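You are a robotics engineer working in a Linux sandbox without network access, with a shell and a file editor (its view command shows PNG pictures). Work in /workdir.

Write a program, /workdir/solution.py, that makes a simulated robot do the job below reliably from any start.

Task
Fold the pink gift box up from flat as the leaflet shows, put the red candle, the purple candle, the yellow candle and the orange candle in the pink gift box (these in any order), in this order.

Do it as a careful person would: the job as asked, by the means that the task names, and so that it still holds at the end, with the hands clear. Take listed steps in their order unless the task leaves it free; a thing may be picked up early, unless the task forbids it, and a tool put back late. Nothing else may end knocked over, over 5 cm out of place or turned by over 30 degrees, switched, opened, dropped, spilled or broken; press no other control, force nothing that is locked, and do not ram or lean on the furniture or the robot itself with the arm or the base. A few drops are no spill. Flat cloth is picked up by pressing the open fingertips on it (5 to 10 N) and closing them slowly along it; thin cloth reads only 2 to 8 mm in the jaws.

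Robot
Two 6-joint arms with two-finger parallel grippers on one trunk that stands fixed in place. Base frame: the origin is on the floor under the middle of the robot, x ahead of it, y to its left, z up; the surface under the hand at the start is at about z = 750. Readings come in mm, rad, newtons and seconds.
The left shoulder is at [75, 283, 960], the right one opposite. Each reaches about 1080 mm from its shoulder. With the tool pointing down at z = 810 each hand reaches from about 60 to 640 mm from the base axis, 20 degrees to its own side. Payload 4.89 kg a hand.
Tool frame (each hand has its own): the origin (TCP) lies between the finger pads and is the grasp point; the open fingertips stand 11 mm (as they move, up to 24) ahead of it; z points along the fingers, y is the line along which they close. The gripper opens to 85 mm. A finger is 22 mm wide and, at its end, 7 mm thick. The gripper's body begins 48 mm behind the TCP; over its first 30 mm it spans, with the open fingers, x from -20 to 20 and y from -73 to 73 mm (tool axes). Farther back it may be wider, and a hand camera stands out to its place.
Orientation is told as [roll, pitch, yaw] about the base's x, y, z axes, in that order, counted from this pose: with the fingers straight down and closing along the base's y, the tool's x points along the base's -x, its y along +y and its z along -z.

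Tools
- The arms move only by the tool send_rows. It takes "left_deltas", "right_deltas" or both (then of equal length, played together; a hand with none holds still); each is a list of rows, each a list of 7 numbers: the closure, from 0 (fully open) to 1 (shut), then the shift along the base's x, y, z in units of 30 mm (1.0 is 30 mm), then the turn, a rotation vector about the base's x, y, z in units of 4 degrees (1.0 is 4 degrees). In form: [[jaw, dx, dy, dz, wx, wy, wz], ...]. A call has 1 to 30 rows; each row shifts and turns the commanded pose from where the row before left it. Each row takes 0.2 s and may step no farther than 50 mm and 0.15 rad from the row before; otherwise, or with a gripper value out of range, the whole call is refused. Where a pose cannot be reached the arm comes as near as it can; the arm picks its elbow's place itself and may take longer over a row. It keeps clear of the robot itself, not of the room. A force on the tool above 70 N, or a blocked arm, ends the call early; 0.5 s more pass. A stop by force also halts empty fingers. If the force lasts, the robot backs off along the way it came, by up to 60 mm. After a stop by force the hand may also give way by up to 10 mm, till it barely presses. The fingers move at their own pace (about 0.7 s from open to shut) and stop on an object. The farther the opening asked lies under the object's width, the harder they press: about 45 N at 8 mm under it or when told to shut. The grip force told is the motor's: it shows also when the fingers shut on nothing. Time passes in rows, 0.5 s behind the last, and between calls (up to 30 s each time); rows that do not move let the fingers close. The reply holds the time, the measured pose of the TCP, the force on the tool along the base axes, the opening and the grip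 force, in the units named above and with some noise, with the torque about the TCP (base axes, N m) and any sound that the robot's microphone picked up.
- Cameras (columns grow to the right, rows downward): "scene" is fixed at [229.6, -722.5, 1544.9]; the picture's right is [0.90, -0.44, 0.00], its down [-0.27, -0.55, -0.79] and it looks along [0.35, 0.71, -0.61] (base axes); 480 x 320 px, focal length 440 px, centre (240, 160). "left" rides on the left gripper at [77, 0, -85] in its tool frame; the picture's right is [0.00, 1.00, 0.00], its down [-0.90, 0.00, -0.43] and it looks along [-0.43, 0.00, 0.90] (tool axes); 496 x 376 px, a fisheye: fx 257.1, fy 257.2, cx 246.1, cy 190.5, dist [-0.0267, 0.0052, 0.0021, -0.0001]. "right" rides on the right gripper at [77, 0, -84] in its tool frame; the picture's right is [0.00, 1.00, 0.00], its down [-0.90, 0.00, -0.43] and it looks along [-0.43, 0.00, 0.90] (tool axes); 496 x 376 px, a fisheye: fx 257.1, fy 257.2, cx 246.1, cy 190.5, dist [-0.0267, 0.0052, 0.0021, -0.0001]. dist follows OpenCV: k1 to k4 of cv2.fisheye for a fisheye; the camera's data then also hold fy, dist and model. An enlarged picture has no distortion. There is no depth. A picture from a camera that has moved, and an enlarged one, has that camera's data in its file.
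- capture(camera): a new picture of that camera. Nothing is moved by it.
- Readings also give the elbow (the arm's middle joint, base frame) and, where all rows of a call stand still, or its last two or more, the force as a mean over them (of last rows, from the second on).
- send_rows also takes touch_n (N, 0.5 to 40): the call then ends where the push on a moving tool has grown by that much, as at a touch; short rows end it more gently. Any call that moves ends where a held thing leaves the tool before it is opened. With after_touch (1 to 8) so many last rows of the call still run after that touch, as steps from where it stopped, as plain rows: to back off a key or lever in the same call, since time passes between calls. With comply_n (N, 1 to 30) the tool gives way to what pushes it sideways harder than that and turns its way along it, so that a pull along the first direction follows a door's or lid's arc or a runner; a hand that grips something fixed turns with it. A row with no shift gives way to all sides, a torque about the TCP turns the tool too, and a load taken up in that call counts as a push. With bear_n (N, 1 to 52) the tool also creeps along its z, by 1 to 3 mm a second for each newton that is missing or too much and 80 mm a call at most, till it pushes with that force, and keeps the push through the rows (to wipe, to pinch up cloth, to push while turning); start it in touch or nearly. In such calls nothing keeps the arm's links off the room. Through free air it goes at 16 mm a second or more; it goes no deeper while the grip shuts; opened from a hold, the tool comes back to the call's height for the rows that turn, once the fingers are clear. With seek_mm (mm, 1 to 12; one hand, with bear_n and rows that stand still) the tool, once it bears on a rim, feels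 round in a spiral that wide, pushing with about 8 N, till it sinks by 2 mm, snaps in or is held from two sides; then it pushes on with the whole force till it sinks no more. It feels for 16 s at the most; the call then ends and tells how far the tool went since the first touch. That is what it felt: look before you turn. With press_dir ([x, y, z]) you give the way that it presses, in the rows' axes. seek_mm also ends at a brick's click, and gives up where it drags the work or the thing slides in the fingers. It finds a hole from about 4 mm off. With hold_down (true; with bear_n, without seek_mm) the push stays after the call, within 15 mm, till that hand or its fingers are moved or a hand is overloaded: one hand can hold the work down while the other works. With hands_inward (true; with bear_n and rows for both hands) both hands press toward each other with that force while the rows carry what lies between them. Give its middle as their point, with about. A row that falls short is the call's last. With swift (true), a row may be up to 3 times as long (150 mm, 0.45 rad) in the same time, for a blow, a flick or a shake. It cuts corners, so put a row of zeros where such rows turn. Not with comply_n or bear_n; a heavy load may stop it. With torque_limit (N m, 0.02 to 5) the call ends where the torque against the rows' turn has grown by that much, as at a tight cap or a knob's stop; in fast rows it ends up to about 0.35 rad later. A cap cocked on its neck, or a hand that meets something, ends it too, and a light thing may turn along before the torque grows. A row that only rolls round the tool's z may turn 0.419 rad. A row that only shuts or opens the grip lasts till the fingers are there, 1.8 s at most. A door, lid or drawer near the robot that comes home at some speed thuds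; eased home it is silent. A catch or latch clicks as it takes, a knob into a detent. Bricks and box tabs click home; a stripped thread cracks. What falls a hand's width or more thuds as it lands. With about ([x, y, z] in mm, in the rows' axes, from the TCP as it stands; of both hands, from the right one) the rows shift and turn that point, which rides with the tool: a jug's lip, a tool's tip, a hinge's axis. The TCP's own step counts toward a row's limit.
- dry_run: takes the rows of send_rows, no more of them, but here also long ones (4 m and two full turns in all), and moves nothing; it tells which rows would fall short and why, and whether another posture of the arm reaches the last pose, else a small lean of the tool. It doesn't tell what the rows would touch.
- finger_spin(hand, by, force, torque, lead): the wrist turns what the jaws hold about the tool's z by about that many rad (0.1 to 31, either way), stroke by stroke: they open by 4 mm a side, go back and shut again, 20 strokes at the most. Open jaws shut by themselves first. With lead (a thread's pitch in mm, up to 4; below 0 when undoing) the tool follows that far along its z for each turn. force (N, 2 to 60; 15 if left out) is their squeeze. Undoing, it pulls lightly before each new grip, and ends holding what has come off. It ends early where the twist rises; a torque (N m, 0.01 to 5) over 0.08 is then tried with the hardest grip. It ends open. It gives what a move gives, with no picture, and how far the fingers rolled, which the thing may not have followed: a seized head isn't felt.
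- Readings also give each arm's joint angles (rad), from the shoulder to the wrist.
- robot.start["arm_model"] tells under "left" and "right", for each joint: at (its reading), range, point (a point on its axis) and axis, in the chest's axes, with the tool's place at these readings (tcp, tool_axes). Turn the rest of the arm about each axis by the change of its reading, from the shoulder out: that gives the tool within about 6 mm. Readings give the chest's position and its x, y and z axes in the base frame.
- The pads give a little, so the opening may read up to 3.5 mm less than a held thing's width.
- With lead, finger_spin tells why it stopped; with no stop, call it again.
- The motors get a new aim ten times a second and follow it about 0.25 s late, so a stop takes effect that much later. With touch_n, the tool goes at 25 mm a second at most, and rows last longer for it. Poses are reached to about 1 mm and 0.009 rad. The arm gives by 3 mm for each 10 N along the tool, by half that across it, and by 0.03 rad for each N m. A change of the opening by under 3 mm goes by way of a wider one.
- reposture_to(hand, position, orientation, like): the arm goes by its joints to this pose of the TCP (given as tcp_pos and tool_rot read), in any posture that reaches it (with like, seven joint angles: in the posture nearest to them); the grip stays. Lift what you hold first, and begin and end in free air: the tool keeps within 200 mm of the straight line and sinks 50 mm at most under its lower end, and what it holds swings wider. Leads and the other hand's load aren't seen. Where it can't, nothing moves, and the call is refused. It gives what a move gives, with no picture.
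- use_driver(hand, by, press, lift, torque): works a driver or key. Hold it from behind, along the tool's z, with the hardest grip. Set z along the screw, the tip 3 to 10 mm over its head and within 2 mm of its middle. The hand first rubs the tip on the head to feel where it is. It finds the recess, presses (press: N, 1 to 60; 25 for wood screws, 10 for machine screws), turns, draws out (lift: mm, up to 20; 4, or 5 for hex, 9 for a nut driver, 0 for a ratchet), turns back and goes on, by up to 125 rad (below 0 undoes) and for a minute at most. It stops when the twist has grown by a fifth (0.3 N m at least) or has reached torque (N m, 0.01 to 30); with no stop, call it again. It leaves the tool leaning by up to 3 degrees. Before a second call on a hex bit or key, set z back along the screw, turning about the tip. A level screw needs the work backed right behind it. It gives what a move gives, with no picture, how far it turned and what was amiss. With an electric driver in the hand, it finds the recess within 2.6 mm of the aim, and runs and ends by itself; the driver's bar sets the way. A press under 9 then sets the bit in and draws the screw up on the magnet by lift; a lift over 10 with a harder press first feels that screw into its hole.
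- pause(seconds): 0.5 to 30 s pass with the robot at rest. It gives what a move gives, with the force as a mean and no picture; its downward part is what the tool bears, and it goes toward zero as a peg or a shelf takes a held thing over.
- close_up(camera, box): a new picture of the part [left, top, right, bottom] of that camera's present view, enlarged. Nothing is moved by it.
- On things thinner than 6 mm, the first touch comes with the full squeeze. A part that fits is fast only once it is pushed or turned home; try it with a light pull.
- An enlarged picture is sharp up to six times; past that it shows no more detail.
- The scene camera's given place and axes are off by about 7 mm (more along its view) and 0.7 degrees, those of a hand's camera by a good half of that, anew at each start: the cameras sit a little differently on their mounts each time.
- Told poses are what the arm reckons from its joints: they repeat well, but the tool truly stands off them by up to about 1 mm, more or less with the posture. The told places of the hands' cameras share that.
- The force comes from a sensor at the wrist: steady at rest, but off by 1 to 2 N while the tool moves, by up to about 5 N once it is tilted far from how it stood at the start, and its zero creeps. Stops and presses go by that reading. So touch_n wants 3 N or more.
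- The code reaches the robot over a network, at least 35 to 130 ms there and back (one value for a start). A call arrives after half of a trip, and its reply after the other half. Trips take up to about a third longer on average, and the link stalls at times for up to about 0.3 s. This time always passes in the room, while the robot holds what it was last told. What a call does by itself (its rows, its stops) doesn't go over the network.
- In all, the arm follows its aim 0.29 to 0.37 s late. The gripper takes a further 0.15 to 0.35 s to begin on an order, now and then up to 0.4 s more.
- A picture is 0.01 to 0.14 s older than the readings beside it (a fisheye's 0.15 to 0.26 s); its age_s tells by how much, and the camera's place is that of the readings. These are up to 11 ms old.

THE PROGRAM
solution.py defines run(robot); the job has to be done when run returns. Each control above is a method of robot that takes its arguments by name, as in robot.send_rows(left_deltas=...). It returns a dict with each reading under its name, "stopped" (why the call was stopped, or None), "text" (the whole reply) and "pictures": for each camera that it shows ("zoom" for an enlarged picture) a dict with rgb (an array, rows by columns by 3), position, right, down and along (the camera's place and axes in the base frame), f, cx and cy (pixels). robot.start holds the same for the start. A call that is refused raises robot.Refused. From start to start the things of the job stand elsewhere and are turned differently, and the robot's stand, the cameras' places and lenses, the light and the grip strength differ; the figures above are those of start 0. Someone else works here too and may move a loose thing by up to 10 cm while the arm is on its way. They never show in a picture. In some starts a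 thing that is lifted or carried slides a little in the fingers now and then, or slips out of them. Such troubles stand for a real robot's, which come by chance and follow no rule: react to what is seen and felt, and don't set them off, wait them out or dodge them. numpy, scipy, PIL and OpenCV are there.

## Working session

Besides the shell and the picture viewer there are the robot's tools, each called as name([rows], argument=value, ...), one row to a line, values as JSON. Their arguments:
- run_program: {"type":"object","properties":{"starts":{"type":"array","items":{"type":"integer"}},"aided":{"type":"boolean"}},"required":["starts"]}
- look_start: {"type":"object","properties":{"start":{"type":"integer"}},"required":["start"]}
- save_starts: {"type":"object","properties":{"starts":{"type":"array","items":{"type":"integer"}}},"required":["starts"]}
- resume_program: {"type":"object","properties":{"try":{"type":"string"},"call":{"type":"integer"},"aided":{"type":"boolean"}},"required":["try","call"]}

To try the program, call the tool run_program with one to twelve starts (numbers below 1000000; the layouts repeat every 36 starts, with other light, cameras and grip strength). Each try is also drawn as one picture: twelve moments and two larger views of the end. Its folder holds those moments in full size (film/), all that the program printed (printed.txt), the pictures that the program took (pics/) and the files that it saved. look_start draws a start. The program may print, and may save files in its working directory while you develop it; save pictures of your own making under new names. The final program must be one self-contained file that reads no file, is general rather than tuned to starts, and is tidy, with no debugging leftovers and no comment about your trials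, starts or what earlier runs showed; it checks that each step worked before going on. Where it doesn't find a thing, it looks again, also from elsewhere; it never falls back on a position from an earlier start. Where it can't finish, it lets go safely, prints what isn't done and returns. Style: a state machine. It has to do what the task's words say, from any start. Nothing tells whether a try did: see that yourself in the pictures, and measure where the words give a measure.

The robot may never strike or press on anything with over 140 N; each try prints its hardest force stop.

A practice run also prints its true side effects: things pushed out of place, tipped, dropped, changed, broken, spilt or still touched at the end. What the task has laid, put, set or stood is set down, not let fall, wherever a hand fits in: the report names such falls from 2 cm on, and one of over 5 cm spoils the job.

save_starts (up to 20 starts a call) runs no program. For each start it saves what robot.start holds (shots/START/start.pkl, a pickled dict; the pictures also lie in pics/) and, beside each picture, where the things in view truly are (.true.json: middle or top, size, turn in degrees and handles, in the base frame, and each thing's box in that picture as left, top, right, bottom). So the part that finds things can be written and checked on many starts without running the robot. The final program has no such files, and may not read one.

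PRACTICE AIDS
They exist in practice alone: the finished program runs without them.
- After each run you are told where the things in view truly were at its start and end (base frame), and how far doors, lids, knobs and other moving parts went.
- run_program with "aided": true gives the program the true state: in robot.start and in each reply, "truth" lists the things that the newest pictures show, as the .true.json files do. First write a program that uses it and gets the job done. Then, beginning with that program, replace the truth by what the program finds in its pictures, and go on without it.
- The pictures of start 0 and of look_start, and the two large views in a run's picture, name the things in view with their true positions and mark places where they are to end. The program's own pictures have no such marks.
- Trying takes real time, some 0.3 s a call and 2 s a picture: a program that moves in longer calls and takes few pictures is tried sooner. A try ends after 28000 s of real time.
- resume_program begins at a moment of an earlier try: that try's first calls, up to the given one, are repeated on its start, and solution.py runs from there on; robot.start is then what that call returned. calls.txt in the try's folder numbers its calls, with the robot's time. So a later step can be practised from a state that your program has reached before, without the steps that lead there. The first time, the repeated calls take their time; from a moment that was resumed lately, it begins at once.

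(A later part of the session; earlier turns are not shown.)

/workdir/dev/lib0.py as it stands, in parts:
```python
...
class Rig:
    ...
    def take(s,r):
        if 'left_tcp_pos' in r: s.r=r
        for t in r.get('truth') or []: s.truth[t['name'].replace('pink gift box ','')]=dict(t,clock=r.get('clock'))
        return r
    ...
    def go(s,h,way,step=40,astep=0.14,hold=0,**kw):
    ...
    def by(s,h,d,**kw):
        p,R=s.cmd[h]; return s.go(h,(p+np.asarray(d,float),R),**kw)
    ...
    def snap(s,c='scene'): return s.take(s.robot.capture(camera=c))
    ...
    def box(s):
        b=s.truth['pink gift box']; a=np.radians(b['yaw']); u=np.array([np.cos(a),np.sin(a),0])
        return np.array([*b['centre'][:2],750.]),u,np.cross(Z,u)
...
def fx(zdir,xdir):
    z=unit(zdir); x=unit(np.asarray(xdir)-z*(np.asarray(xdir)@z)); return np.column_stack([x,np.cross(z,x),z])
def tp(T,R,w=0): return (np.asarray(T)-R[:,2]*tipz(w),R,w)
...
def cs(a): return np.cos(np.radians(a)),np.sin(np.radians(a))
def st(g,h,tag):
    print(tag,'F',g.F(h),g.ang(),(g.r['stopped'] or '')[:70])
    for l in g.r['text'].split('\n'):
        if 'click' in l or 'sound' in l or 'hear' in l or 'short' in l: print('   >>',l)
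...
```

run_program(starts=[3], aided=true)

```text
start 3: the program ran to its end; ended at 66 s after 35 calls; force stops 0; side effects: gift box is still touched; picture: runs/012_start3/film.png
truly, at the start (base frame, mm): pink gift box middle [496.0, 197.0, 751.0], turned -110.0 degrees; red candle middle [525.0, 496.0, 769.0], turned -157.0 degrees; pink gift box inside top [500.0, 195.0, 753.0], turned -110.0 degrees; purple candle middle [725.0, 350.0, 769.0], turned 96.0 degrees; yellow candle middle [408.0, -153.0, 769.0], turned 86.0 degrees; orange candle middle [556.0, -116.0, 769.0], turned -178.0 degrees; pink gift box left front ear middle [451.0, 345.0, 751.0], turned to 0.0 degrees (shut 90.0, open 0.0); pink gift box left outer wall middle [538.0, 314.0, 751.0], turned to 0.0 degrees (shut 90.0, open 0.0); pink gift box left wall top middle [548.0, 342.0, 751.0], turned to 0.0 degrees (shut 90.0, open 0.0); pink gift box left inner wall middle [558.0, 370.0, 751.0], turned to 0.0 degrees (shut 90.0, open 0.0); pink gift box front wall middle [408.0, 228.0, 751.0], turned to 0.0 degrees (shut 90.0, open 0.0); pink gift box right back ear middle [541.0, 49.0, 751.0], turned to 0.0 degrees (shut 90.0, open 0.0); pink gift box right inner wall middle [434.0, 23.0, 751.0], turned to 0.0 degrees (shut 90.0, open 0.0); pink gift box right wall top middle [444.0, 51.0, 751.0], turned to 0.0 degrees (shut 90.0, open 0.0); pink gift box right outer wall middle [454.0, 79.0, 751.0], turned to 0.0 degrees (shut 90.0, open 0.0); pink gift box left back ear middle [624.0, 283.0, 751.0], turned to 0.0 degrees (shut 90.0, open 0.0)
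truly, at the end (base frame, mm): pink gift box middle [501.0, 195.0, 751.0], turned -111.0 degrees; red candle middle [525.0, 496.0, 769.0], turned -157.0 degrees; pink gift box inside top [505.0, 194.0, 753.0], turned -111.0 degrees; purple candle middle [725.0, 350.0, 769.0], turned 96.0 degrees; yellow candle middle [408.0, -153.0, 769.0], turned 86.0 degrees; orange candle middle [556.0, -116.0, 769.0], turned -178.0 degrees; pink gift box right outer wall middle [456.0, 79.0, 752.0], turned to 0.9 degrees (shut 90.0, open 0.0); pink gift box right wall top middle [445.0, 51.0, 752.0], turned to -0.0 degrees (shut 90.0, open 0.0); pink gift box back wall middle [576.0, 166.0, 774.0], turned to 57.8 degrees (shut 90.0, open 0.0); pink gift box right back ear middle [531.0, 50.0, 773.0], turned to 0.0 degrees (shut 90.0, open 0.0); pink gift box front wall middle [414.0, 229.0, 751.0], turned to 0.0 degrees (shut 90.0, open 0.0); pink gift box right front ear middle [370.0, 112.0, 752.0], turned to 0.4 degrees (shut 90.0, open 0.0); pink gift box right inner wall middle [434.0, 23.0, 753.0], turned to -0.0 degrees (shut 90.0, open 0.0); pink gift box left front ear middle [460.0, 345.0, 752.0], turned to 0.4 degrees (shut 90.0, open 0.0); pink gift box left outer wall middle [546.0, 312.0, 752.0], turned to 0.9 degrees (shut 90.0, open 0.0); pink gift box left wall top middle [557.0, 340.0, 752.0], turned to -0.1 degrees (shut 90.0, open 0.0)
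truly, parts that move: pink gift box left front ear turns from 90 (shut) to 0 (open) degrees: 0 at the start, 0 to 0.4 on the way, 0.4 at the end; pink gift box left outer wall turns from 90 (shut) to 0 (open) degrees: 0 at the start, 0 to 0.9 on the way, 0.9 at the end; pink gift box left wall top turns from 90 (shut) to 0 (open) degrees: 0 at the start, -0.1 to 0 on the way, -0.1 at the end; pink gift box left inner wall turns from 90 (shut) to 0 (open) degrees: 0 at the start, 0 to 0 on the way, 0 at the end; pink gift box front wall turns from 90 (shut) to 0 (open) degrees: 0 at the start, 0 to 0.1 on the way, 0 at the end; pink gift box right back ear turns from 90 (shut) to 0 (open) degrees: 0 at the start, 0 to 0 on the way, 0 at the end; pink gift box right inner wall turns from 90 (shut) to 0 (open) degrees: 0 at the start, 0 to 0 on the way, -0 at the end; pink gift box right wall top turns from 90 (shut) to 0 (open) degrees: 0 at the start, 0 to 0 on the way, -0 at the end
hold t=7.8 [475.1 141.3 777.9] err [0. 0. 0.] F [-7.4 -5.6 39.4] w 0.0 g 21.6 
table 750.1999999999999
edge t=20.4 [631.4 198.9 775.9] err [0. 0. 0.] F [17.  -1.5 -0.2] w 0.0 g 21.3 
-49.08454258209322
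lift1 F [16.9 -2.5  1.9] box [494.0, 198.0, 751.0] -108.0 t0 | bw=25.3 fw=0.1 lbe=-0 lfe=0? liw=0? low=0.6 lwt=-0 rbe=0 rfe=0 riw=-0 row=0 rwt=-0 
lift2 F [10.8  0.6  7.1] box [493.0, 198.0, 751.0] -108.0 t0 | bw=56.3 fw=0.1 lbe=-0 lfe=0? liw=0? low=0.6 lwt=-0 rbe=0 rfe=0 riw=-0 row=0 rwt=-0 
free F [-0.3  0.  -0.3] box [493.0, 198.0, 751.0] -108.0 t0 | bw=24 fw=0.1 lbe=-0 lfe=0? liw=0? low=0.6 lwt=-0 rbe=0 rfe=0 riw=-0 row=0.1 rwt=-0 
90 F [ 3.2 -1.7 -2.4] box [494.0, 198.0, 751.0] -108.0 t0 | bw=87.3 fw=0.1 lbe=-0 lfe=0? liw=0? low=0.6 lwt=-0 rbe=0 rfe=0 riw=-0 row=0.1 rwt=-0 
over F [ 3.2 -3.   2. ] box [494.0, 198.0, 751.0] -108.0 t0 | bw=116.1 fw=0.1 lbe=-0 lfe=0? liw=0? low=0.6 lwt=-0 rbe=0 rfe=0 riw=-0 row=0.1 rwt=-0 
done F [-0.7  0.3  0.1] box [494.0, 198.0, 751.0] -108.0 t0 | bw=58.2 fw=0.1 lbe=-0 lfe=0? liw=0? low=0.6 lwt=-0 rbe=0 rfe=0 riw=-0 row=0.1 rwt=-0 
table 750.0
edge t=50.4 [390.4 280.9 774.6] err [0. 0. 0.] F [-12.3   9.1   3.5] w 0.0 g 21.7 
-47.90842427909869
lift1 F [-0.3  0.   0.2] box [501.0, 195.0, 751.0] -111.0 t0 | bw=57.8 fw=0 lbe=-0? lfe=0.4 liw=0? low=0.9 lwt=-0.1 rbe=0 rfe=0.4 riw=-0 row=0.9 rwt=-0 
lift2 F [-0.4  0.1 -0.1] box [501.0, 195.0, 751.0] -111.0 t0 | bw=57.8 fw=0 lbe=-0? lfe=0.4 liw=0? low=0.9 lwt=-0.1 rbe=0 rfe=0.4 riw=-0 row=0.9 rwt=-0 
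free F [ 0.5 -0.2 -1.3] box [501.0, 195.0, 751.0] -111.0 t0 | bw=57.8 fw=0 lbe=-0? lfe=0.4 liw=0? low=0.9 lwt=-0.1 rbe=0 rfe=0.4 riw=-0 row=0.9 rwt=-0 
90 F [-1.   0.  -0.4] box [501.0, 195.0, 751.0] -111.0 t0 | bw=57.8 fw=0 lbe=-0? lfe=0.4 liw=0? low=0.9 lwt=-0.1 rbe=0 rfe=0.4 riw=-0 row=0.9 rwt=-0 
over F [-0.1  0.1  0.1] box [501.0, 195.0, 751.0] -111.0 t0 | bw=57.8 fw=0 lbe=-0? lfe=0.4 liw=0? low=0.9 lwt=-0.1 rbe=0 rfe=0.4 riw=-0 row=0.9 rwt=-0 
done F [ 0.  -0.2  0.1] box [501.0, 195.0, 751.0] -111.0 t0 | bw=57.8 fw=0 lbe=-0? lfe=0.4 liw=0? low=0.9 lwt=-0.1 rbe=0 rfe=0.4 riw=-0 row=0.9 rwt=-0
```

```bash
cd /workdir/dev; sed -n 14,22p ../runs/012_start3/calls.txt | cut -c1-150; cat > e7.py <<'E'
def run(robot):
    g=Rig(robot); g.snap('right'); c,u,v=g.box(); h='left'; H='right'
    u=u*np.sign(u[1]); v=np.cross(Z,u); n=v; g.jaw={h:1,H:1}
    o=c-66.5*n+45*u+1.4*Z
    R=fx(-Z,-n)
    at=lambda a,r: o-r*cs(a)[0]*n+r*cs(a)[1]*Z
    for final,wait in [(140,0),(160,0),(160,10),(174,0),(178,0)]:
        g.go(h,[tp(o-60*n+80*Z,R),tp(o-55*n+28*Z,R)],step=20)
        g.go(h,[tp(o-13*n+39*Z,R)]+[tp(at(a,40)-11*n+1.4*(-cs(a)[1]*n-cs(a)[0]*Z),R) for a in list(range(95,final,6))+[final]],step=6,hold=2); st(g,h,'over%d'%final)
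        if wait: g.take(robot.pause(seconds=wait)); st(g,h,'wait')
        g.go(h,[tp(at(a,42)-14*n+3*Z,R) for a in range(final,60,-15)],step=12); g.by(h,50*Z); st(g,h,'done')
    g.take(robot.pause(seconds=20)); st(g,h,'wait')
    g.snap('right')
E
cat lib0.py e7.py > ../solution.py
```

```text
14 31.9 s send_rows
15 34.2 s send_rows
16 35.6 s send_rows
17 36.5 s send_rows
18 36.5 s capture
19 37.6 s send_rows
20 40.6 s send_rows
21 43.5 s send_rows
22 45.3 s send_rows
```

resume_program(try="runs/012_start3", call=18, aided=true)

```text
start 3: the program ran to its end; ended at 118 s after 24 calls; force stops 0; side effects: gift box is still touched; picture: runs/013_start3/film.png
truly, at the start (base frame, mm): pink gift box middle [496.0, 197.0, 751.0], turned -110.0 degrees; red candle middle [525.0, 496.0, 769.0], turned -157.0 degrees; pink gift box inside top [500.0, 195.0, 753.0], turned -110.0 degrees; purple candle middle [725.0, 350.0, 769.0], turned 96.0 degrees; yellow candle middle [408.0, -153.0, 769.0], turned 86.0 degrees; orange candle middle [556.0, -116.0, 769.0], turned -178.0 degrees; pink gift box left front ear middle [451.0, 345.0, 751.0], turned to 0.0 degrees (shut 90.0, open 0.0); pink gift box left outer wall middle [538.0, 314.0, 751.0], turned to 0.0 degrees (shut 90.0, open 0.0); pink gift box left wall top middle [548.0, 342.0, 751.0], turned to 0.0 degrees (shut 90.0, open 0.0); pink gift box left inner wall middle [558.0, 370.0, 751.0], turned to 0.0 degrees (shut 90.0, open 0.0); pink gift box front wall middle [408.0, 228.0, 751.0], turned to 0.0 degrees (shut 90.0, open 0.0); pink gift box right back ear middle [541.0, 49.0, 751.0], turned to 0.0 degrees (shut 90.0, open 0.0); pink gift box right inner wall middle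 [434.0, 23.0, 751.0], turned to 0.0 degrees (shut 90.0, open 0.0); pink gift box right wall top middle [444.0, 51.0, 751.0], turned to 0.0 degrees (shut 90.0, open 0.0); pink gift box right outer wall middle [454.0, 79.0, 751.0], turned to 0.0 degrees (shut 90.0, open 0.0); pink gift box left back ear middle [624.0, 283.0, 751.0], turned to 0.0 degrees (shut 90.0, open 0.0)
truly, at the end (base frame, mm): pink gift box middle [495.0, 199.0, 751.0], turned -108.0 degrees; red candle middle [525.0, 496.0, 769.0], turned -157.0 degrees; pink gift box inside top [498.0, 198.0, 753.0], turned -108.0 degrees; purple candle middle [725.0, 350.0, 769.0], turned 96.0 degrees; yellow candle middle [408.0, -153.0, 769.0], turned 86.0 degrees; orange candle middle [556.0, -116.0, 769.0], turned -178.0 degrees; pink gift box right outer wall middle [457.0, 80.0, 752.0], turned to 0.1 degrees (shut 90.0, open 0.0); pink gift box back wall middle [556.0, 179.0, 778.0], turned to 94.4 degrees (shut 90.0, open 0.0); pink gift box right wall top middle [448.0, 51.0, 752.0], turned to -0.0 degrees (shut 90.0, open 0.0); pink gift box right back ear middle [539.0, 61.0, 778.0], turned to -39.3 degrees (shut 90.0, open 0.0); pink gift box front wall middle [406.0, 227.0, 752.0], turned to 0.1 degrees (shut 90.0, open 0.0); pink gift box right front ear middle [370.0, 108.0, 752.0], turned to 0.1 degrees (shut 90.0, open 0.0); pink gift box left back ear middle [610.0, 286.0, 778.0], turned to -40.0 degrees (shut 90.0, open 0.0); pink gift box right inner wall middle [439.0, 23.0, 752.0], turned to -0.0 degrees (shut 90.0, open 0.0); pink gift box left outer wall middle [532.0, 318.0, 752.0], turned to 0.2 degrees (shut 90.0, open 0.0); pink gift box left wall top middle [541.0, 346.0, 752.0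], turned to -0.0 degrees (shut 90.0, open 0.0)
truly, parts that move: pink gift box left front ear turns from 90 (shut) to 0 (open) degrees: 0 at the start, 0 to 0 on the way, 0 at the end; pink gift box left outer wall turns from 90 (shut) to 0 (open) degrees: 0 at the start, 0 to 0.6 on the way, 0.2 at the end; pink gift box left wall top turns from 90 (shut) to 0 (open) degrees: 0 at the start, 0 to 0 on the way, -0 at the end; pink gift box left inner wall turns from 90 (shut) to 0 (open) degrees: 0 at the start, 0 to 0 on the way, 0 at the end; pink gift box front wall turns from 90 (shut) to 0 (open) degrees: 0 at the start, 0 to 0.1 on the way, 0.1 at the end; pink gift box right back ear turns from 90 (shut) to 0 (open) degrees: 0 at the start, -75.5 to 0 on the way, -39.3 at the end; pink gift box right inner wall turns from 90 (shut) to 0 (open) degrees: 0 at the start, 0 to 0 on the way, -0 at the end; pink gift box right wall top turns from 90 (shut) to 0 (open) degrees: 0 at the start, 0 to 0 on the way, -0 at the end
over140 F [ 2.5 -1.2  4.5] box [494.0, 199.0, 751.0] -108.0 t0 | bw=134.8 fw=0.1 lbe=-1 low=0.2 lwt=-0 rbe=-1 rfe=0 riw=-0 row=0.1 rwt=-0 
done F [-0.4 -0.5 -0.6] box [494.0, 199.0, 751.0] -108.0 t0 | bw=69.9 fw=0.1 lbe=-1.2 low=0.2 lwt=-0 rbe=-1.2 rfe=0 riw=-0 row=0.1 rwt=-0 
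over160 F [ 5.2 -2.1 16.5] box [494.0, 199.0, 751.0] -108.0 t0 | bw=146.9 fw=0.1 lbe=-27.5 low=0.2 lwt=-0 rbe=-27.5 rfe=0 riw=-0 row=0.1 rwt=-0 
done F [ 0.6  0.6 -0.2] box [494.0, 199.0, 751.0] -108.0 t0 | bw=78.9 fw=0.1 lbe=-10.3 low=0.2 lwt=-0 rbe=-10.3 rfe=0 riw=-0 row=0.1 rwt=-0 
over160 F [ 4.2 -1.7 15. ] box [494.0, 199.0, 751.0] -108.0 t0 | bw=147.9 fw=0.1 lbe=-30.8 low=0.2 lwt=-0 rbe=-30.8 rfe=0 riw=-0 row=0.1 rwt=-0 
wait F [ 2.2 -0.4 10.4] box [494.0, 199.0, 751.0] -108.0 t0 | bw=152.4 fw=0.1 lbe=-50.7 low=0.2 lwt=-0 rbe=-50.7 rfe=0 riw=-0 row=0.1 rwt=-0 
done F [-0.4 -1.2 -0.8] box [494.0, 199.0, 751.0] -108.0 t0 | bw=90.7 fw=0.1 lbe=-26.2 low=0.2 lwt=-0 rbe=-26.2 rfe=0 riw=-0 row=0.1 rwt=-0 
over174 F [-0.1 -0.2 20.1] box [494.0, 199.0, 751.0] -108.0 t0 | bw=160.5 fw=0.1 lbe=-76.4 low=0.2 lwt=-0 rbe=-75.4 rfe=0 riw=-0 row=0.1 rwt=-0 
done F [-0.5 -0.3 -0.6] box [494.0, 199.0, 751.0] -108.0 t0 | bw=93 fw=0.1 lbe=-36.9 low=0.2 lwt=-0 rbe=-36.7 rfe=0 riw=-0 row=0.1 rwt=-0 
over178 F [-1.5  0.4 24.1] box [494.0, 199.0, 751.0] -108.0 t0 | bw=160.9 fw=0.1 lbe=-77.9 low=0.2 lwt=-0 rbe=-75.5 rfe=0 riw=-0 row=0.1 rwt=-0 
done F [-0.2 -0.4 -0.3] box [494.0, 199.0, 751.0] -108.0 t0 | bw=94.4 fw=0.1 lbe=-40 low=0.2 lwt=-0 rbe=-39.4 rfe=0 riw=-0 row=0.1 rwt=-0 
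wait F [-0.2  0.3 -1. ] box [495.0, 199.0, 751.0] -108.0 t0 | bw=94.4 fw=0.1 lbe=-40 low=0.2 lwt=-0 rbe=-39.3 rfe=0.1 riw=-0 row=0.1 rwt=-0
```

```bash
cd /workdir; ls; ls dev runs; cat dev/lib0.py
```

```text
dev
pics
runs
shots
solution.py
start0
dev:
e1.py
e2.py
e3.py
e4.py
e5.py
e6.py
e7.py
lib0.py
mont.py
top.py

runs:
003_start6
004_start6
005_start6
006_start6
007_start6
008_start6
009_start11
010_start11
011_start22
012_start3
013_start3
import numpy as np, time
from scipy.spatial.transform import Rotation as Rot
np.set_printoptions(precision=1, suppress=True, linewidth=200)
R0=np.diag([-1.,1.,-1.])
Z=np.array([0,0,1.])
def rv(v): return Rot.from_rotvec(np.asarray(v,float)).as_matrix()
def rd(axis,deg): return rv(np.asarray(axis,float)/np.linalg.norm(axis)*np.radians(deg))
def logR(R): return Rot.from_matrix(R).as_rotvec()
def tipz(w): return 11+np.sqrt(57.5**2-(37-(85.3-w)/2)**2)-44
class Rig:
    def __init__(s,robot):
        s.robot=robot; s.r=robot.start; s.cmd={}; s.jaw={}; s.truth={}
        s.take(s.r)
        for h in ('left','right'):
            s.cmd[h]=s.pose(h); s.jaw[h]=max(0,1-s.r[h+'_gripper_width']/85.) if s.r[h+'_grasp_force']<3 else 1.
    def take(s,r):
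        if 'left_tcp_pos' in r: s.r=r
        for t in r.get('truth') or []: s.truth[t['name'].replace('pink gift box ','')]=dict(t,clock=r.get('clock'))
        return r
    def pose(s,h): return np.array(s.r[h+'_tcp_pos'],float), Rot.from_euler('xyz',s.r[h+'_tool_rot']).as_matrix()@R0
    def F(s,h): return np.array(s.r[h+'_ft_force'])
    def rows(s,h,way,step,astep):
        p,R=s.cmd[h]; j=s.jaw[h]; out=[]
        for w in way:
            q,Q=w[0],w[1]; j2=j if len(w)<3 or w[2] is None else max(0,min(1,1-w[2]/85.))
            d=np.asarray(q)-p; a=logR(Q@R.T)
            n=int(max(1,np.ceil(np.linalg.norm(d)/step),np.ceil(np.linalg.norm(a)/astep)))
            for i in range(n): out.append([float(j2),*(d/n/30),*(np.degrees(a)/n/4)])
            p,R,j=np.asarray(q,float),Q,j2
        return [[float(x) for x in r] for r in out],(p,R),j
    def go(s,h,way,step=40,astep=0.14,hold=0,**kw):
        if isinstance(way,tuple): way=[way]
        rows,end,j=s.rows(h,way,step,astep)
        rows+= [[j,0,0,0,0,0,0]]*hold
        s.jaw[h]=j
        for i in range(0,len(rows),30):
            r=s.take(s.robot.send_rows(**{h+'_deltas':rows[i:i+30]},**kw))
            if r['stopped']: 
                s.cmd[h]=s.pose(h); return r
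        s.cmd[h]=end if not ('bear_n' in kw or 'comply_n' in kw) else s.pose(h)
        return r
    def by(s,h,d,**kw):
        p,R=s.cmd[h]; return s.go(h,(p+np.asarray(d,float),R),**kw)
    def grip(s,h,w,hold=0,**kw):
        p,R=s.cmd[h]; return s.go(h,(p,R,w),hold=hold,**kw)
    def snap(s,c='scene'): return s.take(s.robot.capture(camera=c))
    def zoom(s,c,pt,size,pic):
        d=np.asarray(pt)-pic['position']; x,y,z=d@pic['right'],d@pic['down'],d@pic['along']
        if pic.get('model')=='fisheye':
            rr=np.hypot(x,y); th=np.arctan2(rr,z); k=th/rr; u,v=pic['cx']+pic['f']*k*x,pic['cy']+pic['f']*k*y
        else: u,v=pic['cx']+pic['f']*x/z,pic['cy']+pic['f']*y/z
        hw=pic['f']*size/np.linalg.norm(d)/2; H,W=pic['rgb'].shape[:2]
        return s.take(s.robot.close_up(camera=c,box=[int(max(0,u-hw)),int(max(0,v-hw*.67)),int(min(W,u+hw)),int(min(H,v+hw*.67))]))
    def box(s):
        b=s.truth['pink gift box']; a=np.radians(b['yaw']); u=np.array([np.cos(a),np.sin(a),0])
        return np.array([*b['centre'][:2],750.]),u,np.cross(Z,u)
    def ang(s):
        b=s.truth['pink gift box']
        sh=lambda n:''.join(w[0] for w in n.split())
        return 'box %s %s t%s | '%(b['centre'],b['yaw'],b['tilt'])+' '.join('%s=%g%s'%(sh(n),t['now'],'' if t['clock']==s.r.get('clock') else '?') for n,t in sorted(s.truth.items()) if 'now' in t)
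    def say(s,tag,h):
        p,R=s.pose(h)
        print(tag,'t=%.1f'%s.r['clock'],p,'err',p-s.cmd[h][0],'F',s.F(h),'w',s.r[h+'_gripper_width'],'g',s.r[h+'_grasp_force'],(s.r['stopped'] or '')[:60])
def frame(zdir,ydir):
    z=np.asarray(zdir,float); z=z/np.linalg.norm(z); y=np.asarray(ydir,float); y=y-z*(y@z); y/=np.linalg.norm(y)
    return np.column_stack([np.cross(y,z),y,z])
def unit(a): a=np.asarray(a,float); return a/np.linalg.norm(a)
def fx(zdir,xdir):
    z=unit(zdir); x=unit(np.asarray(xdir)-z*(np.asarray(xdir)@z)); return np.column_stack([x,np.cross(z,x),z])
def tp(T,R,w=0): return (np.asarray(T)-R[:,2]*tipz(w),R,w)
def tilt(d,deg): return rd(np.cross(Z,d),deg)
def sync(g,h):
    g.take(g.robot.send_rows(**{h+'_deltas':[[float(g.jaw[h]),0,0,0,0,0,0]]})); g.cmd[h]=g.pose(h)
def cs(a): return np.cos(np.radians(a)),np.sin(np.radians(a))
def st(g,h,tag):
    print(tag,'F',g.F(h),g.ang(),(g.r['stopped'] or '')[:70])
    for l in g.r['text'].split('\n'):
        if 'click' in l or 'sound' in l or 'hear' in l or 'short' in l: print('   >>',l)
def hold(g,H,T,d,leandeg,N):
    R=tilt(d,leandeg)@fx(-Z,-d)
    T=T+(2.8+11*cs(leandeg)[1])*Z
    g.go(H,tp(T+80*Z,R)); g.go(H,tp(T+4*Z,R),step=15,hold=1)
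    g.grip(H,0,hold=6,bear_n=N,hold_down=True,press_dir=[0,0,-1]); g.say('hold',H)
```

```bash
cd /workdir; cat dev/e6.py; echo ------; cat dev/e7.py; echo -----; cat dev/top.py; cat dev/mont.py; cat shots/3/pics/000_scene.true.json | head -c 5000
```

```text
def wall(g,h,n,du,final=120):
    c,u,v=g.box(); n=v*np.sign(v@n); o=c-66.5*n+du+1.4*Z
    R=fx(-Z,-n)
    at=lambda a,r: o-r*cs(a)[0]*n+r*cs(a)[1]*Z
    E=at(0,53.4)-11*n
    g.go(h,tp(E-4*n+70*Z,R)); g.go(h,tp(E-4*n+3*Z,R),step=15,hold=1)
    g.by(h,[0,0,-7],step=1,touch_n=3); z0=g.pose(h)[0][2]-24.2; print('table',z0)
    g.by(h,[0,0,.5]); 
    g.grip(h,0,hold=7,bear_n=18,press_dir=list(n)); g.say('edge',h); print((g.pose(h)[0]-o)@n+11)
    p=g.cmd[h][0]
    g.go(h,[(p+at(a,53.4)-at(0,53.4),R) for a in range(3,25,3)],bear_n=18,press_dir=list(unit(o-at(12,53)))); st(g,h,'lift1')
    p=g.cmd[h][0]
    g.go(h,[(p+at(a,53.4)-at(24,53.4),R) for a in range(28,53,4)],bear_n=16,press_dir=list(unit(o-at(38,53)))); st(g,h,'lift2')
    g.by(h,-36*n,step=10); sync(g,h); st(g,h,'free')
    c,u,v=g.box(); n=v*np.sign(v@n); o=c-66.5*n+du+1.4*Z
    g.go(h,tp(o-(56+11)*n+2*Z,R),step=15)
    way=[tp(o-(a+11)*n+b*Z,R) for a,b in [(49,2),(35,20),(20,32),(2,39)]]
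    g.go(h,way,step=5); st(g,h,'90')
    g.go(h,[tp(at(a,42)-(11+1.4)*n,R) for a in range(95,final+1,5)],step=5,hold=1); st(g,h,'over')
    g.by(h,-35*n+10*Z,step=10); g.by(h,40*Z); st(g,h,'done')
def run(robot):
    g=Rig(robot); c,u,v=g.box(); h='left'; H='right'
    u=u*np.sign(u[1]); v=np.cross(Z,u)
    hold(g,H,c-45*u,-u,35,40)
    wall(g,h,v,45*u)
    g.snap('right')
    g.by(h,60*Z)
    g.go(h,tp(c+70*u+170*Z,fx(-Z,u*-1)))
    wall(g,h,-v,45*u)
    g.snap('right')
------
def run(robot):
    g=Rig(robot); g.snap('right'); c,u,v=g.box(); h='left'; H='right'
    u=u*np.sign(u[1]); v=np.cross(Z,u); n=v; g.jaw={h:1,H:1}
    o=c-66.5*n+45*u+1.4*Z
    R=fx(-Z,-n)
    at=lambda a,r: o-r*cs(a)[0]*n+r*cs(a)[1]*Z
    for final,wait in [(140,0),(160,0),(160,10),(174,0),(178,0)]:
        g.go(h,[tp(o-60*n+80*Z,R),tp(o-55*n+28*Z,R)],step=20)
        g.go(h,[tp(o-13*n+39*Z,R)]+[tp(at(a,40)-11*n+1.4*(-cs(a)[1]*n-cs(a)[0]*Z),R) for a in list(range(95,final,6))+[final]],step=6,hold=2); st(g,h,'over%d'%final)
        if wait: g.take(robot.pause(seconds=wait)); st(g,h,'wait')
        g.go(h,[tp(at(a,42)-14*n+3*Z,R) for a in range(final,60,-15)],step=12); g.by(h,50*Z); st(g,h,'done')
    g.take(robot.pause(seconds=20)); st(g,h,'wait')
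    g.snap('right')
-----
import numpy as np,pickle,cv2,sys
def project(pic,P):
    d=P-pic['position']; x,y,z=d@pic['right'],d@pic['down'],d@pic['along']
    if pic.get('model')=='fisheye':
        r=np.hypot(x,y)+1e-9; t=np.arctan2(r,z); k=pic['dist']; td=t*(1+k[0]*t**2+k[1]*t**4+k[2]*t**6+k[3]*t**8)
        return pic['cx']+pic['f']*td*x/r,pic['cy']+pic['fy']*td*y/r
    z=np.maximum(z,1e-3)
    return pic['cx']+pic['f']*x/z,pic['cy']+pic['f']*y/z
if __name__=='__main__':
  out=[]
  for s in map(int,sys.argv[1:]):
    st=pickle.load(open(f'/workdir/shots/{s}/start.pkl','rb'))
    X,Y=np.meshgrid(np.arange(1400,-50,-2.5),np.arange(900,-1100,-2.5),indexing='ij')
    P=np.stack([X,Y,X*0+750],-1); pic=st['pictures']['scene']; u,v=project(pic,P)
    im=cv2.remap(pic['rgb'],u.astype('f'),v.astype('f'),cv2.INTER_LINEAR)
    px=lambda x,y:(int((900-y)/2.5),int((1400-x)/2.5))
    for x in range(0,1400,200): cv2.line(im,px(x,900),px(x,-1100),(0,255,0),1); cv2.putText(im,str(x),px(x,900),0,.4,(255,255,0))
    for y in range(-1000,900,200): cv2.line(im,px(0,y),px(1400,y),(0,255,0),1); cv2.putText(im,str(y),px(1370,y),0,.4,(255,255,0))
    for y in (420,-420): cv2.circle(im,px(60,y),5,(255,0,0),-1); cv2.circle(im,px(60,y),int(900/2.5),(255,0,0),1)
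    out.append(im)
  W=np.vstack([np.hstack(out[i:i+2]) for i in range(0,len(out),2)])
  cv2.imwrite('/tmp/a.png',W[...,::-1])
import sys,glob
from PIL import Image,ImageDraw
# usage: mont.py cols scale files...
cols=int(sys.argv[1]); sc=float(sys.argv[2]); fs=sys.argv[3:]
ims=[Image.open(f).convert('RGB') for f in fs]
w=int(max(i.size[0] for i in ims)*sc); h=int(max(i.size[1] for i in ims)*sc)
W=Image.new('RGB',(w*min(cols,len(ims)),h*((len(ims)+cols-1)//cols)))
for i,im in enumerate(ims):
    im=im.resize((int(im.size[0]*sc),int(im.size[1]*sc)),Image.LANCZOS); ImageDraw.Draw(im).text((3,3),fs[i].split('/')[-1][:-4],fill='yellow')
    W.paste(im,(w*(i%cols),h*(i//cols)))
W.save('/tmp/a.png')
{"time_s": 0.0, "things": [{"name": "pink gift box", "centre": [496.0, 197.0, 751.0], "size": [196.0, 133.0, 3.0], "yaw": -110.0, "tilt": 0, "foot_top_z": [750.0, 753.0], "box": [204, 147, 263, 197]}, {"name": "red candle", "centre": [525.0, 496.0, 769.0], "size": [48.0, 48.0, 39.0], "yaw": -157.0, "tilt": 0, "foot_top_z": [750.0, 789.0], "box": [215, 102, 230, 118]}, {"name": "pink gift box inside", "top": [500.0, 195.0, 753.0], "size": [152.0, 106.0], "yaw": -110.0}, {"name": "purple candle", "centre": [725.0, 350.0, 769.0], "size": [48.0, 48.0, 39.0], "yaw": 96.0, "tilt": 0, "foot_top_z": [750.0, 789.0], "box": [288, 116, 305, 133]}, {"name": "yellow candle", "centre": [408.0, -153.0, 769.0], "size": [48.0, 48.0, 39.0], "yaw": 86.0, "tilt": 0, "foot_top_z": [750.0, 789.0], "box": [222, 270, 248, 303]}, {"name": "orange candle", "centre": [556.0, -116.0, 769.0], "size": [48.0, 48.0, 39.0], "yaw": -178.0, "tilt": 0, "foot_top_z": [750.0, 789.0], "box": [291, 240, 317, 269]}, {"name": "pink gift box left front ear", "centre": [451.0, 345.0, 751.0], "handles": [[463.0, 367.0, 751.0]],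 "moves": "turns", "axis": [0.94, -0.34, 0.0], "pivot": [439.0, 317.0, 751.0], "now": 0.0, "shut_open": [90.0, 0.0], "box": [198, 135, 218, 148]}, {"name": "pink gift box left outer wall", "centre": [538.0, 314.0, 751.0], "moves": "turns", "axis": [0.94, -0.34, 0.0], "pivot": [529.0, 289.0, 751.0], "now": 0.0, "shut_open": [90.0, 0.0], "box": [216, 137, 264, 150]}, {"name": "pink gift box left wall top", "centre": [548.0, 342.0, 751.0], "moves": "turns", "axis": [0.94, -0.34, 0.0], "pivot": [547.0, 339.0, 751.0], "now": 0.0, "shut_open": [90.0, 0.0], "box": [220, 136, 263, 139]}, {"name": "pink gift box left inner wall", "centre": [558.0, 370.0, 751.0], "handles": [[564.0, 387.0, 751.0]], "moves": "turns", "axis": [0.94, -0.34, 0.0], "pivot": [549.0, 346.0, 751.0], "now": 0.0, "shut_open": [90.0, 0.0], "box": [220, 127, 263, 138]}, {"name": "pink gift box front wall", "centre": [408.0, 228.0, 751.0], "moves": "turns", "axis": [0.34, 0.94, 0.0], "pivot": [433.0, 219.0, 751.0], "now": 0.0, "shut_open": [90.0, 0.0], "box": [183, 147, 216, 193]}, {"name": "pink gift box right back ear", "centre": [541.0, 49.0, 751.0], "handles": [[528.0, 26.0, 751.0]], "moves": "turns", "axis": [-0.94, 0.34, 0.0], "pivot": [552.0, 76.0, 751.0], "now": 0.0, "shut_open": [90.0, 0.0], "box": [260, 196, 281, 216]}, {"name": "pink gift box right inner wall", "centre": [434.0, 23.0, 751.0], "handles": [[428.0, 6.0, 751.0]], "moves": "turns", "axis": [-0.94, 0.34, 0.0], "pivot": [443.0, 48.0, 751.0], "now": 0.0, "shut_open": [90.0, 0.0], "box": [199, 210, 257, 232]}, {"name": "pink gift box right wall top", "centre": [444.0, 51.0, 751.0], "moves": "turns", "axis": [-0.94, 0.34, 0.0], "pivot": [445.0, 54.0, 751.0], "now": 0.0, "shut_open": [90.0, 0.0], "box": [202, 209, 257, 214]}, {"name": "pink gift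 box right outer wall", "centre": [454.0, 79.0, 751.0], "moves": "turns", "axis": [-0.94, 0.34, 0.0], "pivot": [463.0, 104.0, 751.0], "now": 0.0, "shut_open": [90.0, 0.0], "box": [200, 193, 260, 213]}, {"name": "pink gift box left back ear", "centre": [624.0, 283.0, 751.0], "handles": [[629.0, 308.0, 751.0]], "moves": "turns", "axis": [0.94, -0.34, 0.0], "pivot": [616.0, 255.0, 751.0], "now": 0.0, "shut_open": [90.0, 0.0], "box": [264, 138, 281, 151]}]}
```

View /workdir/start0/pics/000_scene.png

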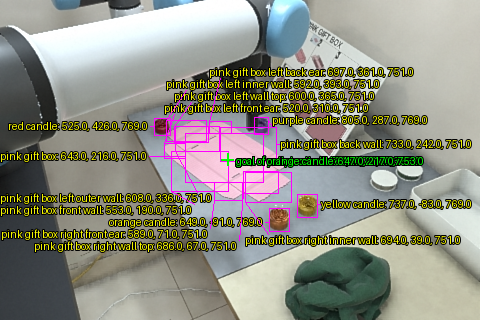

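```bash
cd /workdir; ls runs/013_start3 runs/013_start3/pics runs/011_start22/pics runs/012_start3/pics; cat runs/013_start3/printed.txt; cat runs/012_start3/printed.txt; cat runs/012_start3/calls.txt | cut -c1-150
```

```text
runs/011_start22/pics:
000_left.json
000_left.png
000_right.json
000_right.png
000_scene.json
000_scene.png
004_right.json
004_right.png
005_zoom.json
005_zoom.png
007_right.json
007_right.png
008_zoom.json
008_zoom.png
011_right.json
011_right.png
012_zoom.json
012_zoom.png

runs/012_start3/pics:
000_left.json
000_left.png
000_right.json
000_right.png
000_scene.json
000_scene.png
023_right.json
023_right.png
045_right.json
045_right.png

runs/013_start3:
calls.txt
film
film.png
pics
printed.txt
solution.py

runs/013_start3/pics:
024_right.json
024_right.png
025_right.json
025_right.png
056_right.json
056_right.png
over140 F [ 2.5 -1.2  4.5] box [494.0, 199.0, 751.0] -108.0 t0 | bw=134.8 fw=0.1 lbe=-1 low=0.2 lwt=-0 rbe=-1 rfe=0 riw=-0 row=0.1 rwt=-0 
done F [-0.4 -0.5 -0.6] box [494.0, 199.0, 751.0] -108.0 t0 | bw=69.9 fw=0.1 lbe=-1.2 low=0.2 lwt=-0 rbe=-1.2 rfe=0 riw=-0 row=0.1 rwt=-0 
over160 F [ 5.2 -2.1 16.5] box [494.0, 199.0, 751.0] -108.0 t0 | bw=146.9 fw=0.1 lbe=-27.5 low=0.2 lwt=-0 rbe=-27.5 rfe=0 riw=-0 row=0.1 rwt=-0 
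done F [ 0.6  0.6 -0.2] box [494.0, 199.0, 751.0] -108.0 t0 | bw=78.9 fw=0.1 lbe=-10.3 low=0.2 lwt=-0 rbe=-10.3 rfe=0 riw=-0 row=0.1 rwt=-0 
over160 F [ 4.2 -1.7 15. ] box [494.0, 199.0, 751.0] -108.0 t0 | bw=147.9 fw=0.1 lbe=-30.8 low=0.2 lwt=-0 rbe=-30.8 rfe=0 riw=-0 row=0.1 rwt=-0 
wait F [ 2.2 -0.4 10.4] box [494.0, 199.0, 751.0] -108.0 t0 | bw=152.4 fw=0.1 lbe=-50.7 low=0.2 lwt=-0 rbe=-50.7 rfe=0 riw=-0 row=0.1 rwt=-0 
done F [-0.4 -1.2 -0.8] box [494.0, 199.0, 751.0] -108.0 t0 | bw=90.7 fw=0.1 lbe=-26.2 low=0.2 lwt=-0 rbe=-26.2 rfe=0 riw=-0 row=0.1 rwt=-0 
over174 F [-0.1 -0.2 20.1] box [494.0, 199.0, 751.0] -108.0 t0 | bw=160.5 fw=0.1 lbe=-76.4 low=0.2 lwt=-0 rbe=-75.4 rfe=0 riw=-0 row=0.1 rwt=-0 
done F [-0.5 -0.3 -0.6] box [494.0, 199.0, 751.0] -108.0 t0 | bw=93 fw=0.1 lbe=-36.9 low=0.2 lwt=-0 rbe=-36.7 rfe=0 riw=-0 row=0.1 rwt=-0 
over178 F [-1.5  0.4 24.1] box [494.0, 199.0, 751.0] -108.0 t0 | bw=160.9 fw=0.1 lbe=-77.9 low=0.2 lwt=-0 rbe=-75.5 rfe=0 riw=-0 row=0.1 rwt=-0 
done F [-0.2 -0.4 -0.3] box [494.0, 199.0, 751.0] -108.0 t0 | bw=94.4 fw=0.1 lbe=-40 low=0.2 lwt=-0 rbe=-39.4 rfe=0 riw=-0 row=0.1 rwt=-0 
wait F [-0.2  0.3 -1. ] box [495.0, 199.0, 751.0] -108.0 t0 | bw=94.4 fw=0.1 lbe=-40 low=0.2 lwt=-0 rbe=-39.3 rfe=0.1 riw=-0 row=0.1 rwt=-0 
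hold t=7.8 [475.1 141.3 777.9] err [0. 0. 0.] F [-7.4 -5.6 39.4] w 0.0 g 21.6 
table 750.1999999999999
edge t=20.4 [631.4 198.9 775.9] err [0. 0. 0.] F [17.  -1.5 -0.2] w 0.0 g 21.3 
-49.08454258209322
lift1 F [16.9 -2.5  1.9] box [494.0, 198.0, 751.0] -108.0 t0 | bw=25.3 fw=0.1 lbe=-0 lfe=0? liw=0? low=0.6 lwt=-0 rbe=0 rfe=0 riw=-0 row=0 rwt=-0 
lift2 F [10.8  0.6  7.1] box [493.0, 198.0, 751.0] -108.0 t0 | bw=56.3 fw=0.1 lbe=-0 lfe=0? liw=0? low=0.6 lwt=-0 rbe=0 rfe=0 riw=-0 row=0 rwt=-0 
free F [-0.3  0.  -0.3] box [493.0, 198.0, 751.0] -108.0 t0 | bw=24 fw=0.1 lbe=-0 lfe=0? liw=0? low=0.6 lwt=-0 rbe=0 rfe=0 riw=-0 row=0.1 rwt=-0 
90 F [ 3.2 -1.7 -2.4] box [494.0, 198.0, 751.0] -108.0 t0 | bw=87.3 fw=0.1 lbe=-0 lfe=0? liw=0? low=0.6 lwt=-0 rbe=0 rfe=0 riw=-0 row=0.1 rwt=-0 
over F [ 3.2 -3.   2. ] box [494.0, 198.0, 751.0] -108.0 t0 | bw=116.1 fw=0.1 lbe=-0 lfe=0? liw=0? low=0.6 lwt=-0 rbe=0 rfe=0 riw=-0 row=0.1 rwt=-0 
done F [-0.7  0.3  0.1] box [494.0, 198.0, 751.0] -108.0 t0 | bw=58.2 fw=0.1 lbe=-0 lfe=0? liw=0? low=0.6 lwt=-0 rbe=0 rfe=0 riw=-0 row=0.1 rwt=-0 
table 750.0
edge t=50.4 [390.4 280.9 774.6] err [0. 0. 0.] F [-12.3   9.1   3.5] w 0.0 g 21.7 
-47.90842427909869
lift1 F [-0.3  0.   0.2] box [501.0, 195.0, 751.0] -111.0 t0 | bw=57.8 fw=0 lbe=-0? lfe=0.4 liw=0? low=0.9 lwt=-0.1 rbe=0 rfe=0.4 riw=-0 row=0.9 rwt=-0 
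lift2 F [-0.4  0.1 -0.1] box [501.0, 195.0, 751.0] -111.0 t0 | bw=57.8 fw=0 lbe=-0? lfe=0.4 liw=0? low=0.9 lwt=-0.1 rbe=0 rfe=0.4 riw=-0 row=0.9 rwt=-0 
free F [ 0.5 -0.2 -1.3] box [501.0, 195.0, 751.0] -111.0 t0 | bw=57.8 fw=0 lbe=-0? lfe=0.4 liw=0? low=0.9 lwt=-0.1 rbe=0 rfe=0.4 riw=-0 row=0.9 rwt=-0 
90 F [-1.   0.  -0.4] box [501.0, 195.0, 751.0] -111.0 t0 | bw=57.8 fw=0 lbe=-0? lfe=0.4 liw=0? low=0.9 lwt=-0.1 rbe=0 rfe=0.4 riw=-0 row=0.9 rwt=-0 
over F [-0.1  0.1  0.1] box [501.0, 195.0, 751.0] -111.0 t0 | bw=57.8 fw=0 lbe=-0? lfe=0.4 liw=0? low=0.9 lwt=-0.1 rbe=0 rfe=0.4 riw=-0 row=0.9 rwt=-0 
done F [ 0.  -0.2  0.1] box [501.0, 195.0, 751.0] -111.0 t0 | bw=57.8 fw=0 lbe=-0? lfe=0.4 liw=0? low=0.9 lwt=-0.1 rbe=0 rfe=0.4 riw=-0 row=0.9 rwt=-0 
1 3.8 s send_rows
2 5.8 s send_rows
3 7.8 s send_rows
4 12.5 s send_rows
5 14.3 s send_rows
6 16.5 s send_rows
7 18.2 s send_rows
8 20.4 s send_rows
9 22.7 s send_rows
10 24.7 s send_rows
11 26.2 s send_rows
12 27.0 s send_rows
13 28.3 s send_rows
14 31.9 s send_rows
15 34.2 s send_rows
16 35.6 s send_rows
17 36.5 s send_rows
18 36.5 s capture
19 37.6 s send_rows
20 40.6 s send_rows
21 43.5 s send_rows
22 45.3 s send_rows
23 47.3 s send_rows
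24 48.1 s send_rows
25 50.4 s send_rows
26 52.6 s send_rows
27 54.6 s send_rows
28 56.1 s send_rows
29 56.9 s send_rows
30 58.0 s send_rows
31 61.6 s send_rows
32 63.9 s send_rows
33 65.3 s send_rows
34 66.2 s send_rows
35 66.2 s capture
```

```bash
cd /workdir; cat > dev/e8.py <<'E'
def run(robot):
    g=Rig(robot); g.snap('right'); c,u,v=g.box(); h='left'; H='right'
    u=u*np.sign(u[1]); v=np.cross(Z,u); n=v; g.jaw={h:1,H:1}
    o=c-66.5*n+45*u+1.4*Z
    R=fx(-Z,-n)
    at=lambda a,r: o-r*cs(a)[0]*n+r*cs(a)[1]*Z
    for final,wait in [(140,0),(140,0),(140,3),(140,10),(140,30),(140,30),(146,30)]:
        g.go(h,[tp(o-60*n+80*Z,R),tp(o-55*n+28*Z,R)],step=20)
        g.go(h,[tp(o-13*n+39*Z,R)]+[tp(at(a,40)-11*n+1.4*(-cs(a)[1]*n-cs(a)[0]*Z),R) for a in list(range(95,final,6))+[final]],step=6,hold=2); st(g,h,'over%d'%final)
        if wait: g.take(robot.pause(seconds=wait)); st(g,h,'wait%d'%wait)
        g.go(h,[tp(at(a,42)-14*n+3*Z,R) for a in range(final,50,-15)],step=12); g.by(h,50*Z); st(g,h,'done')
    g.take(robot.pause(seconds=30)); st(g,h,'wait')
    g.take(robot.pause(seconds=30)); st(g,h,'wait')
E
cat dev/lib0.py dev/e8.py > solution.py
```

```text
(no output)
```

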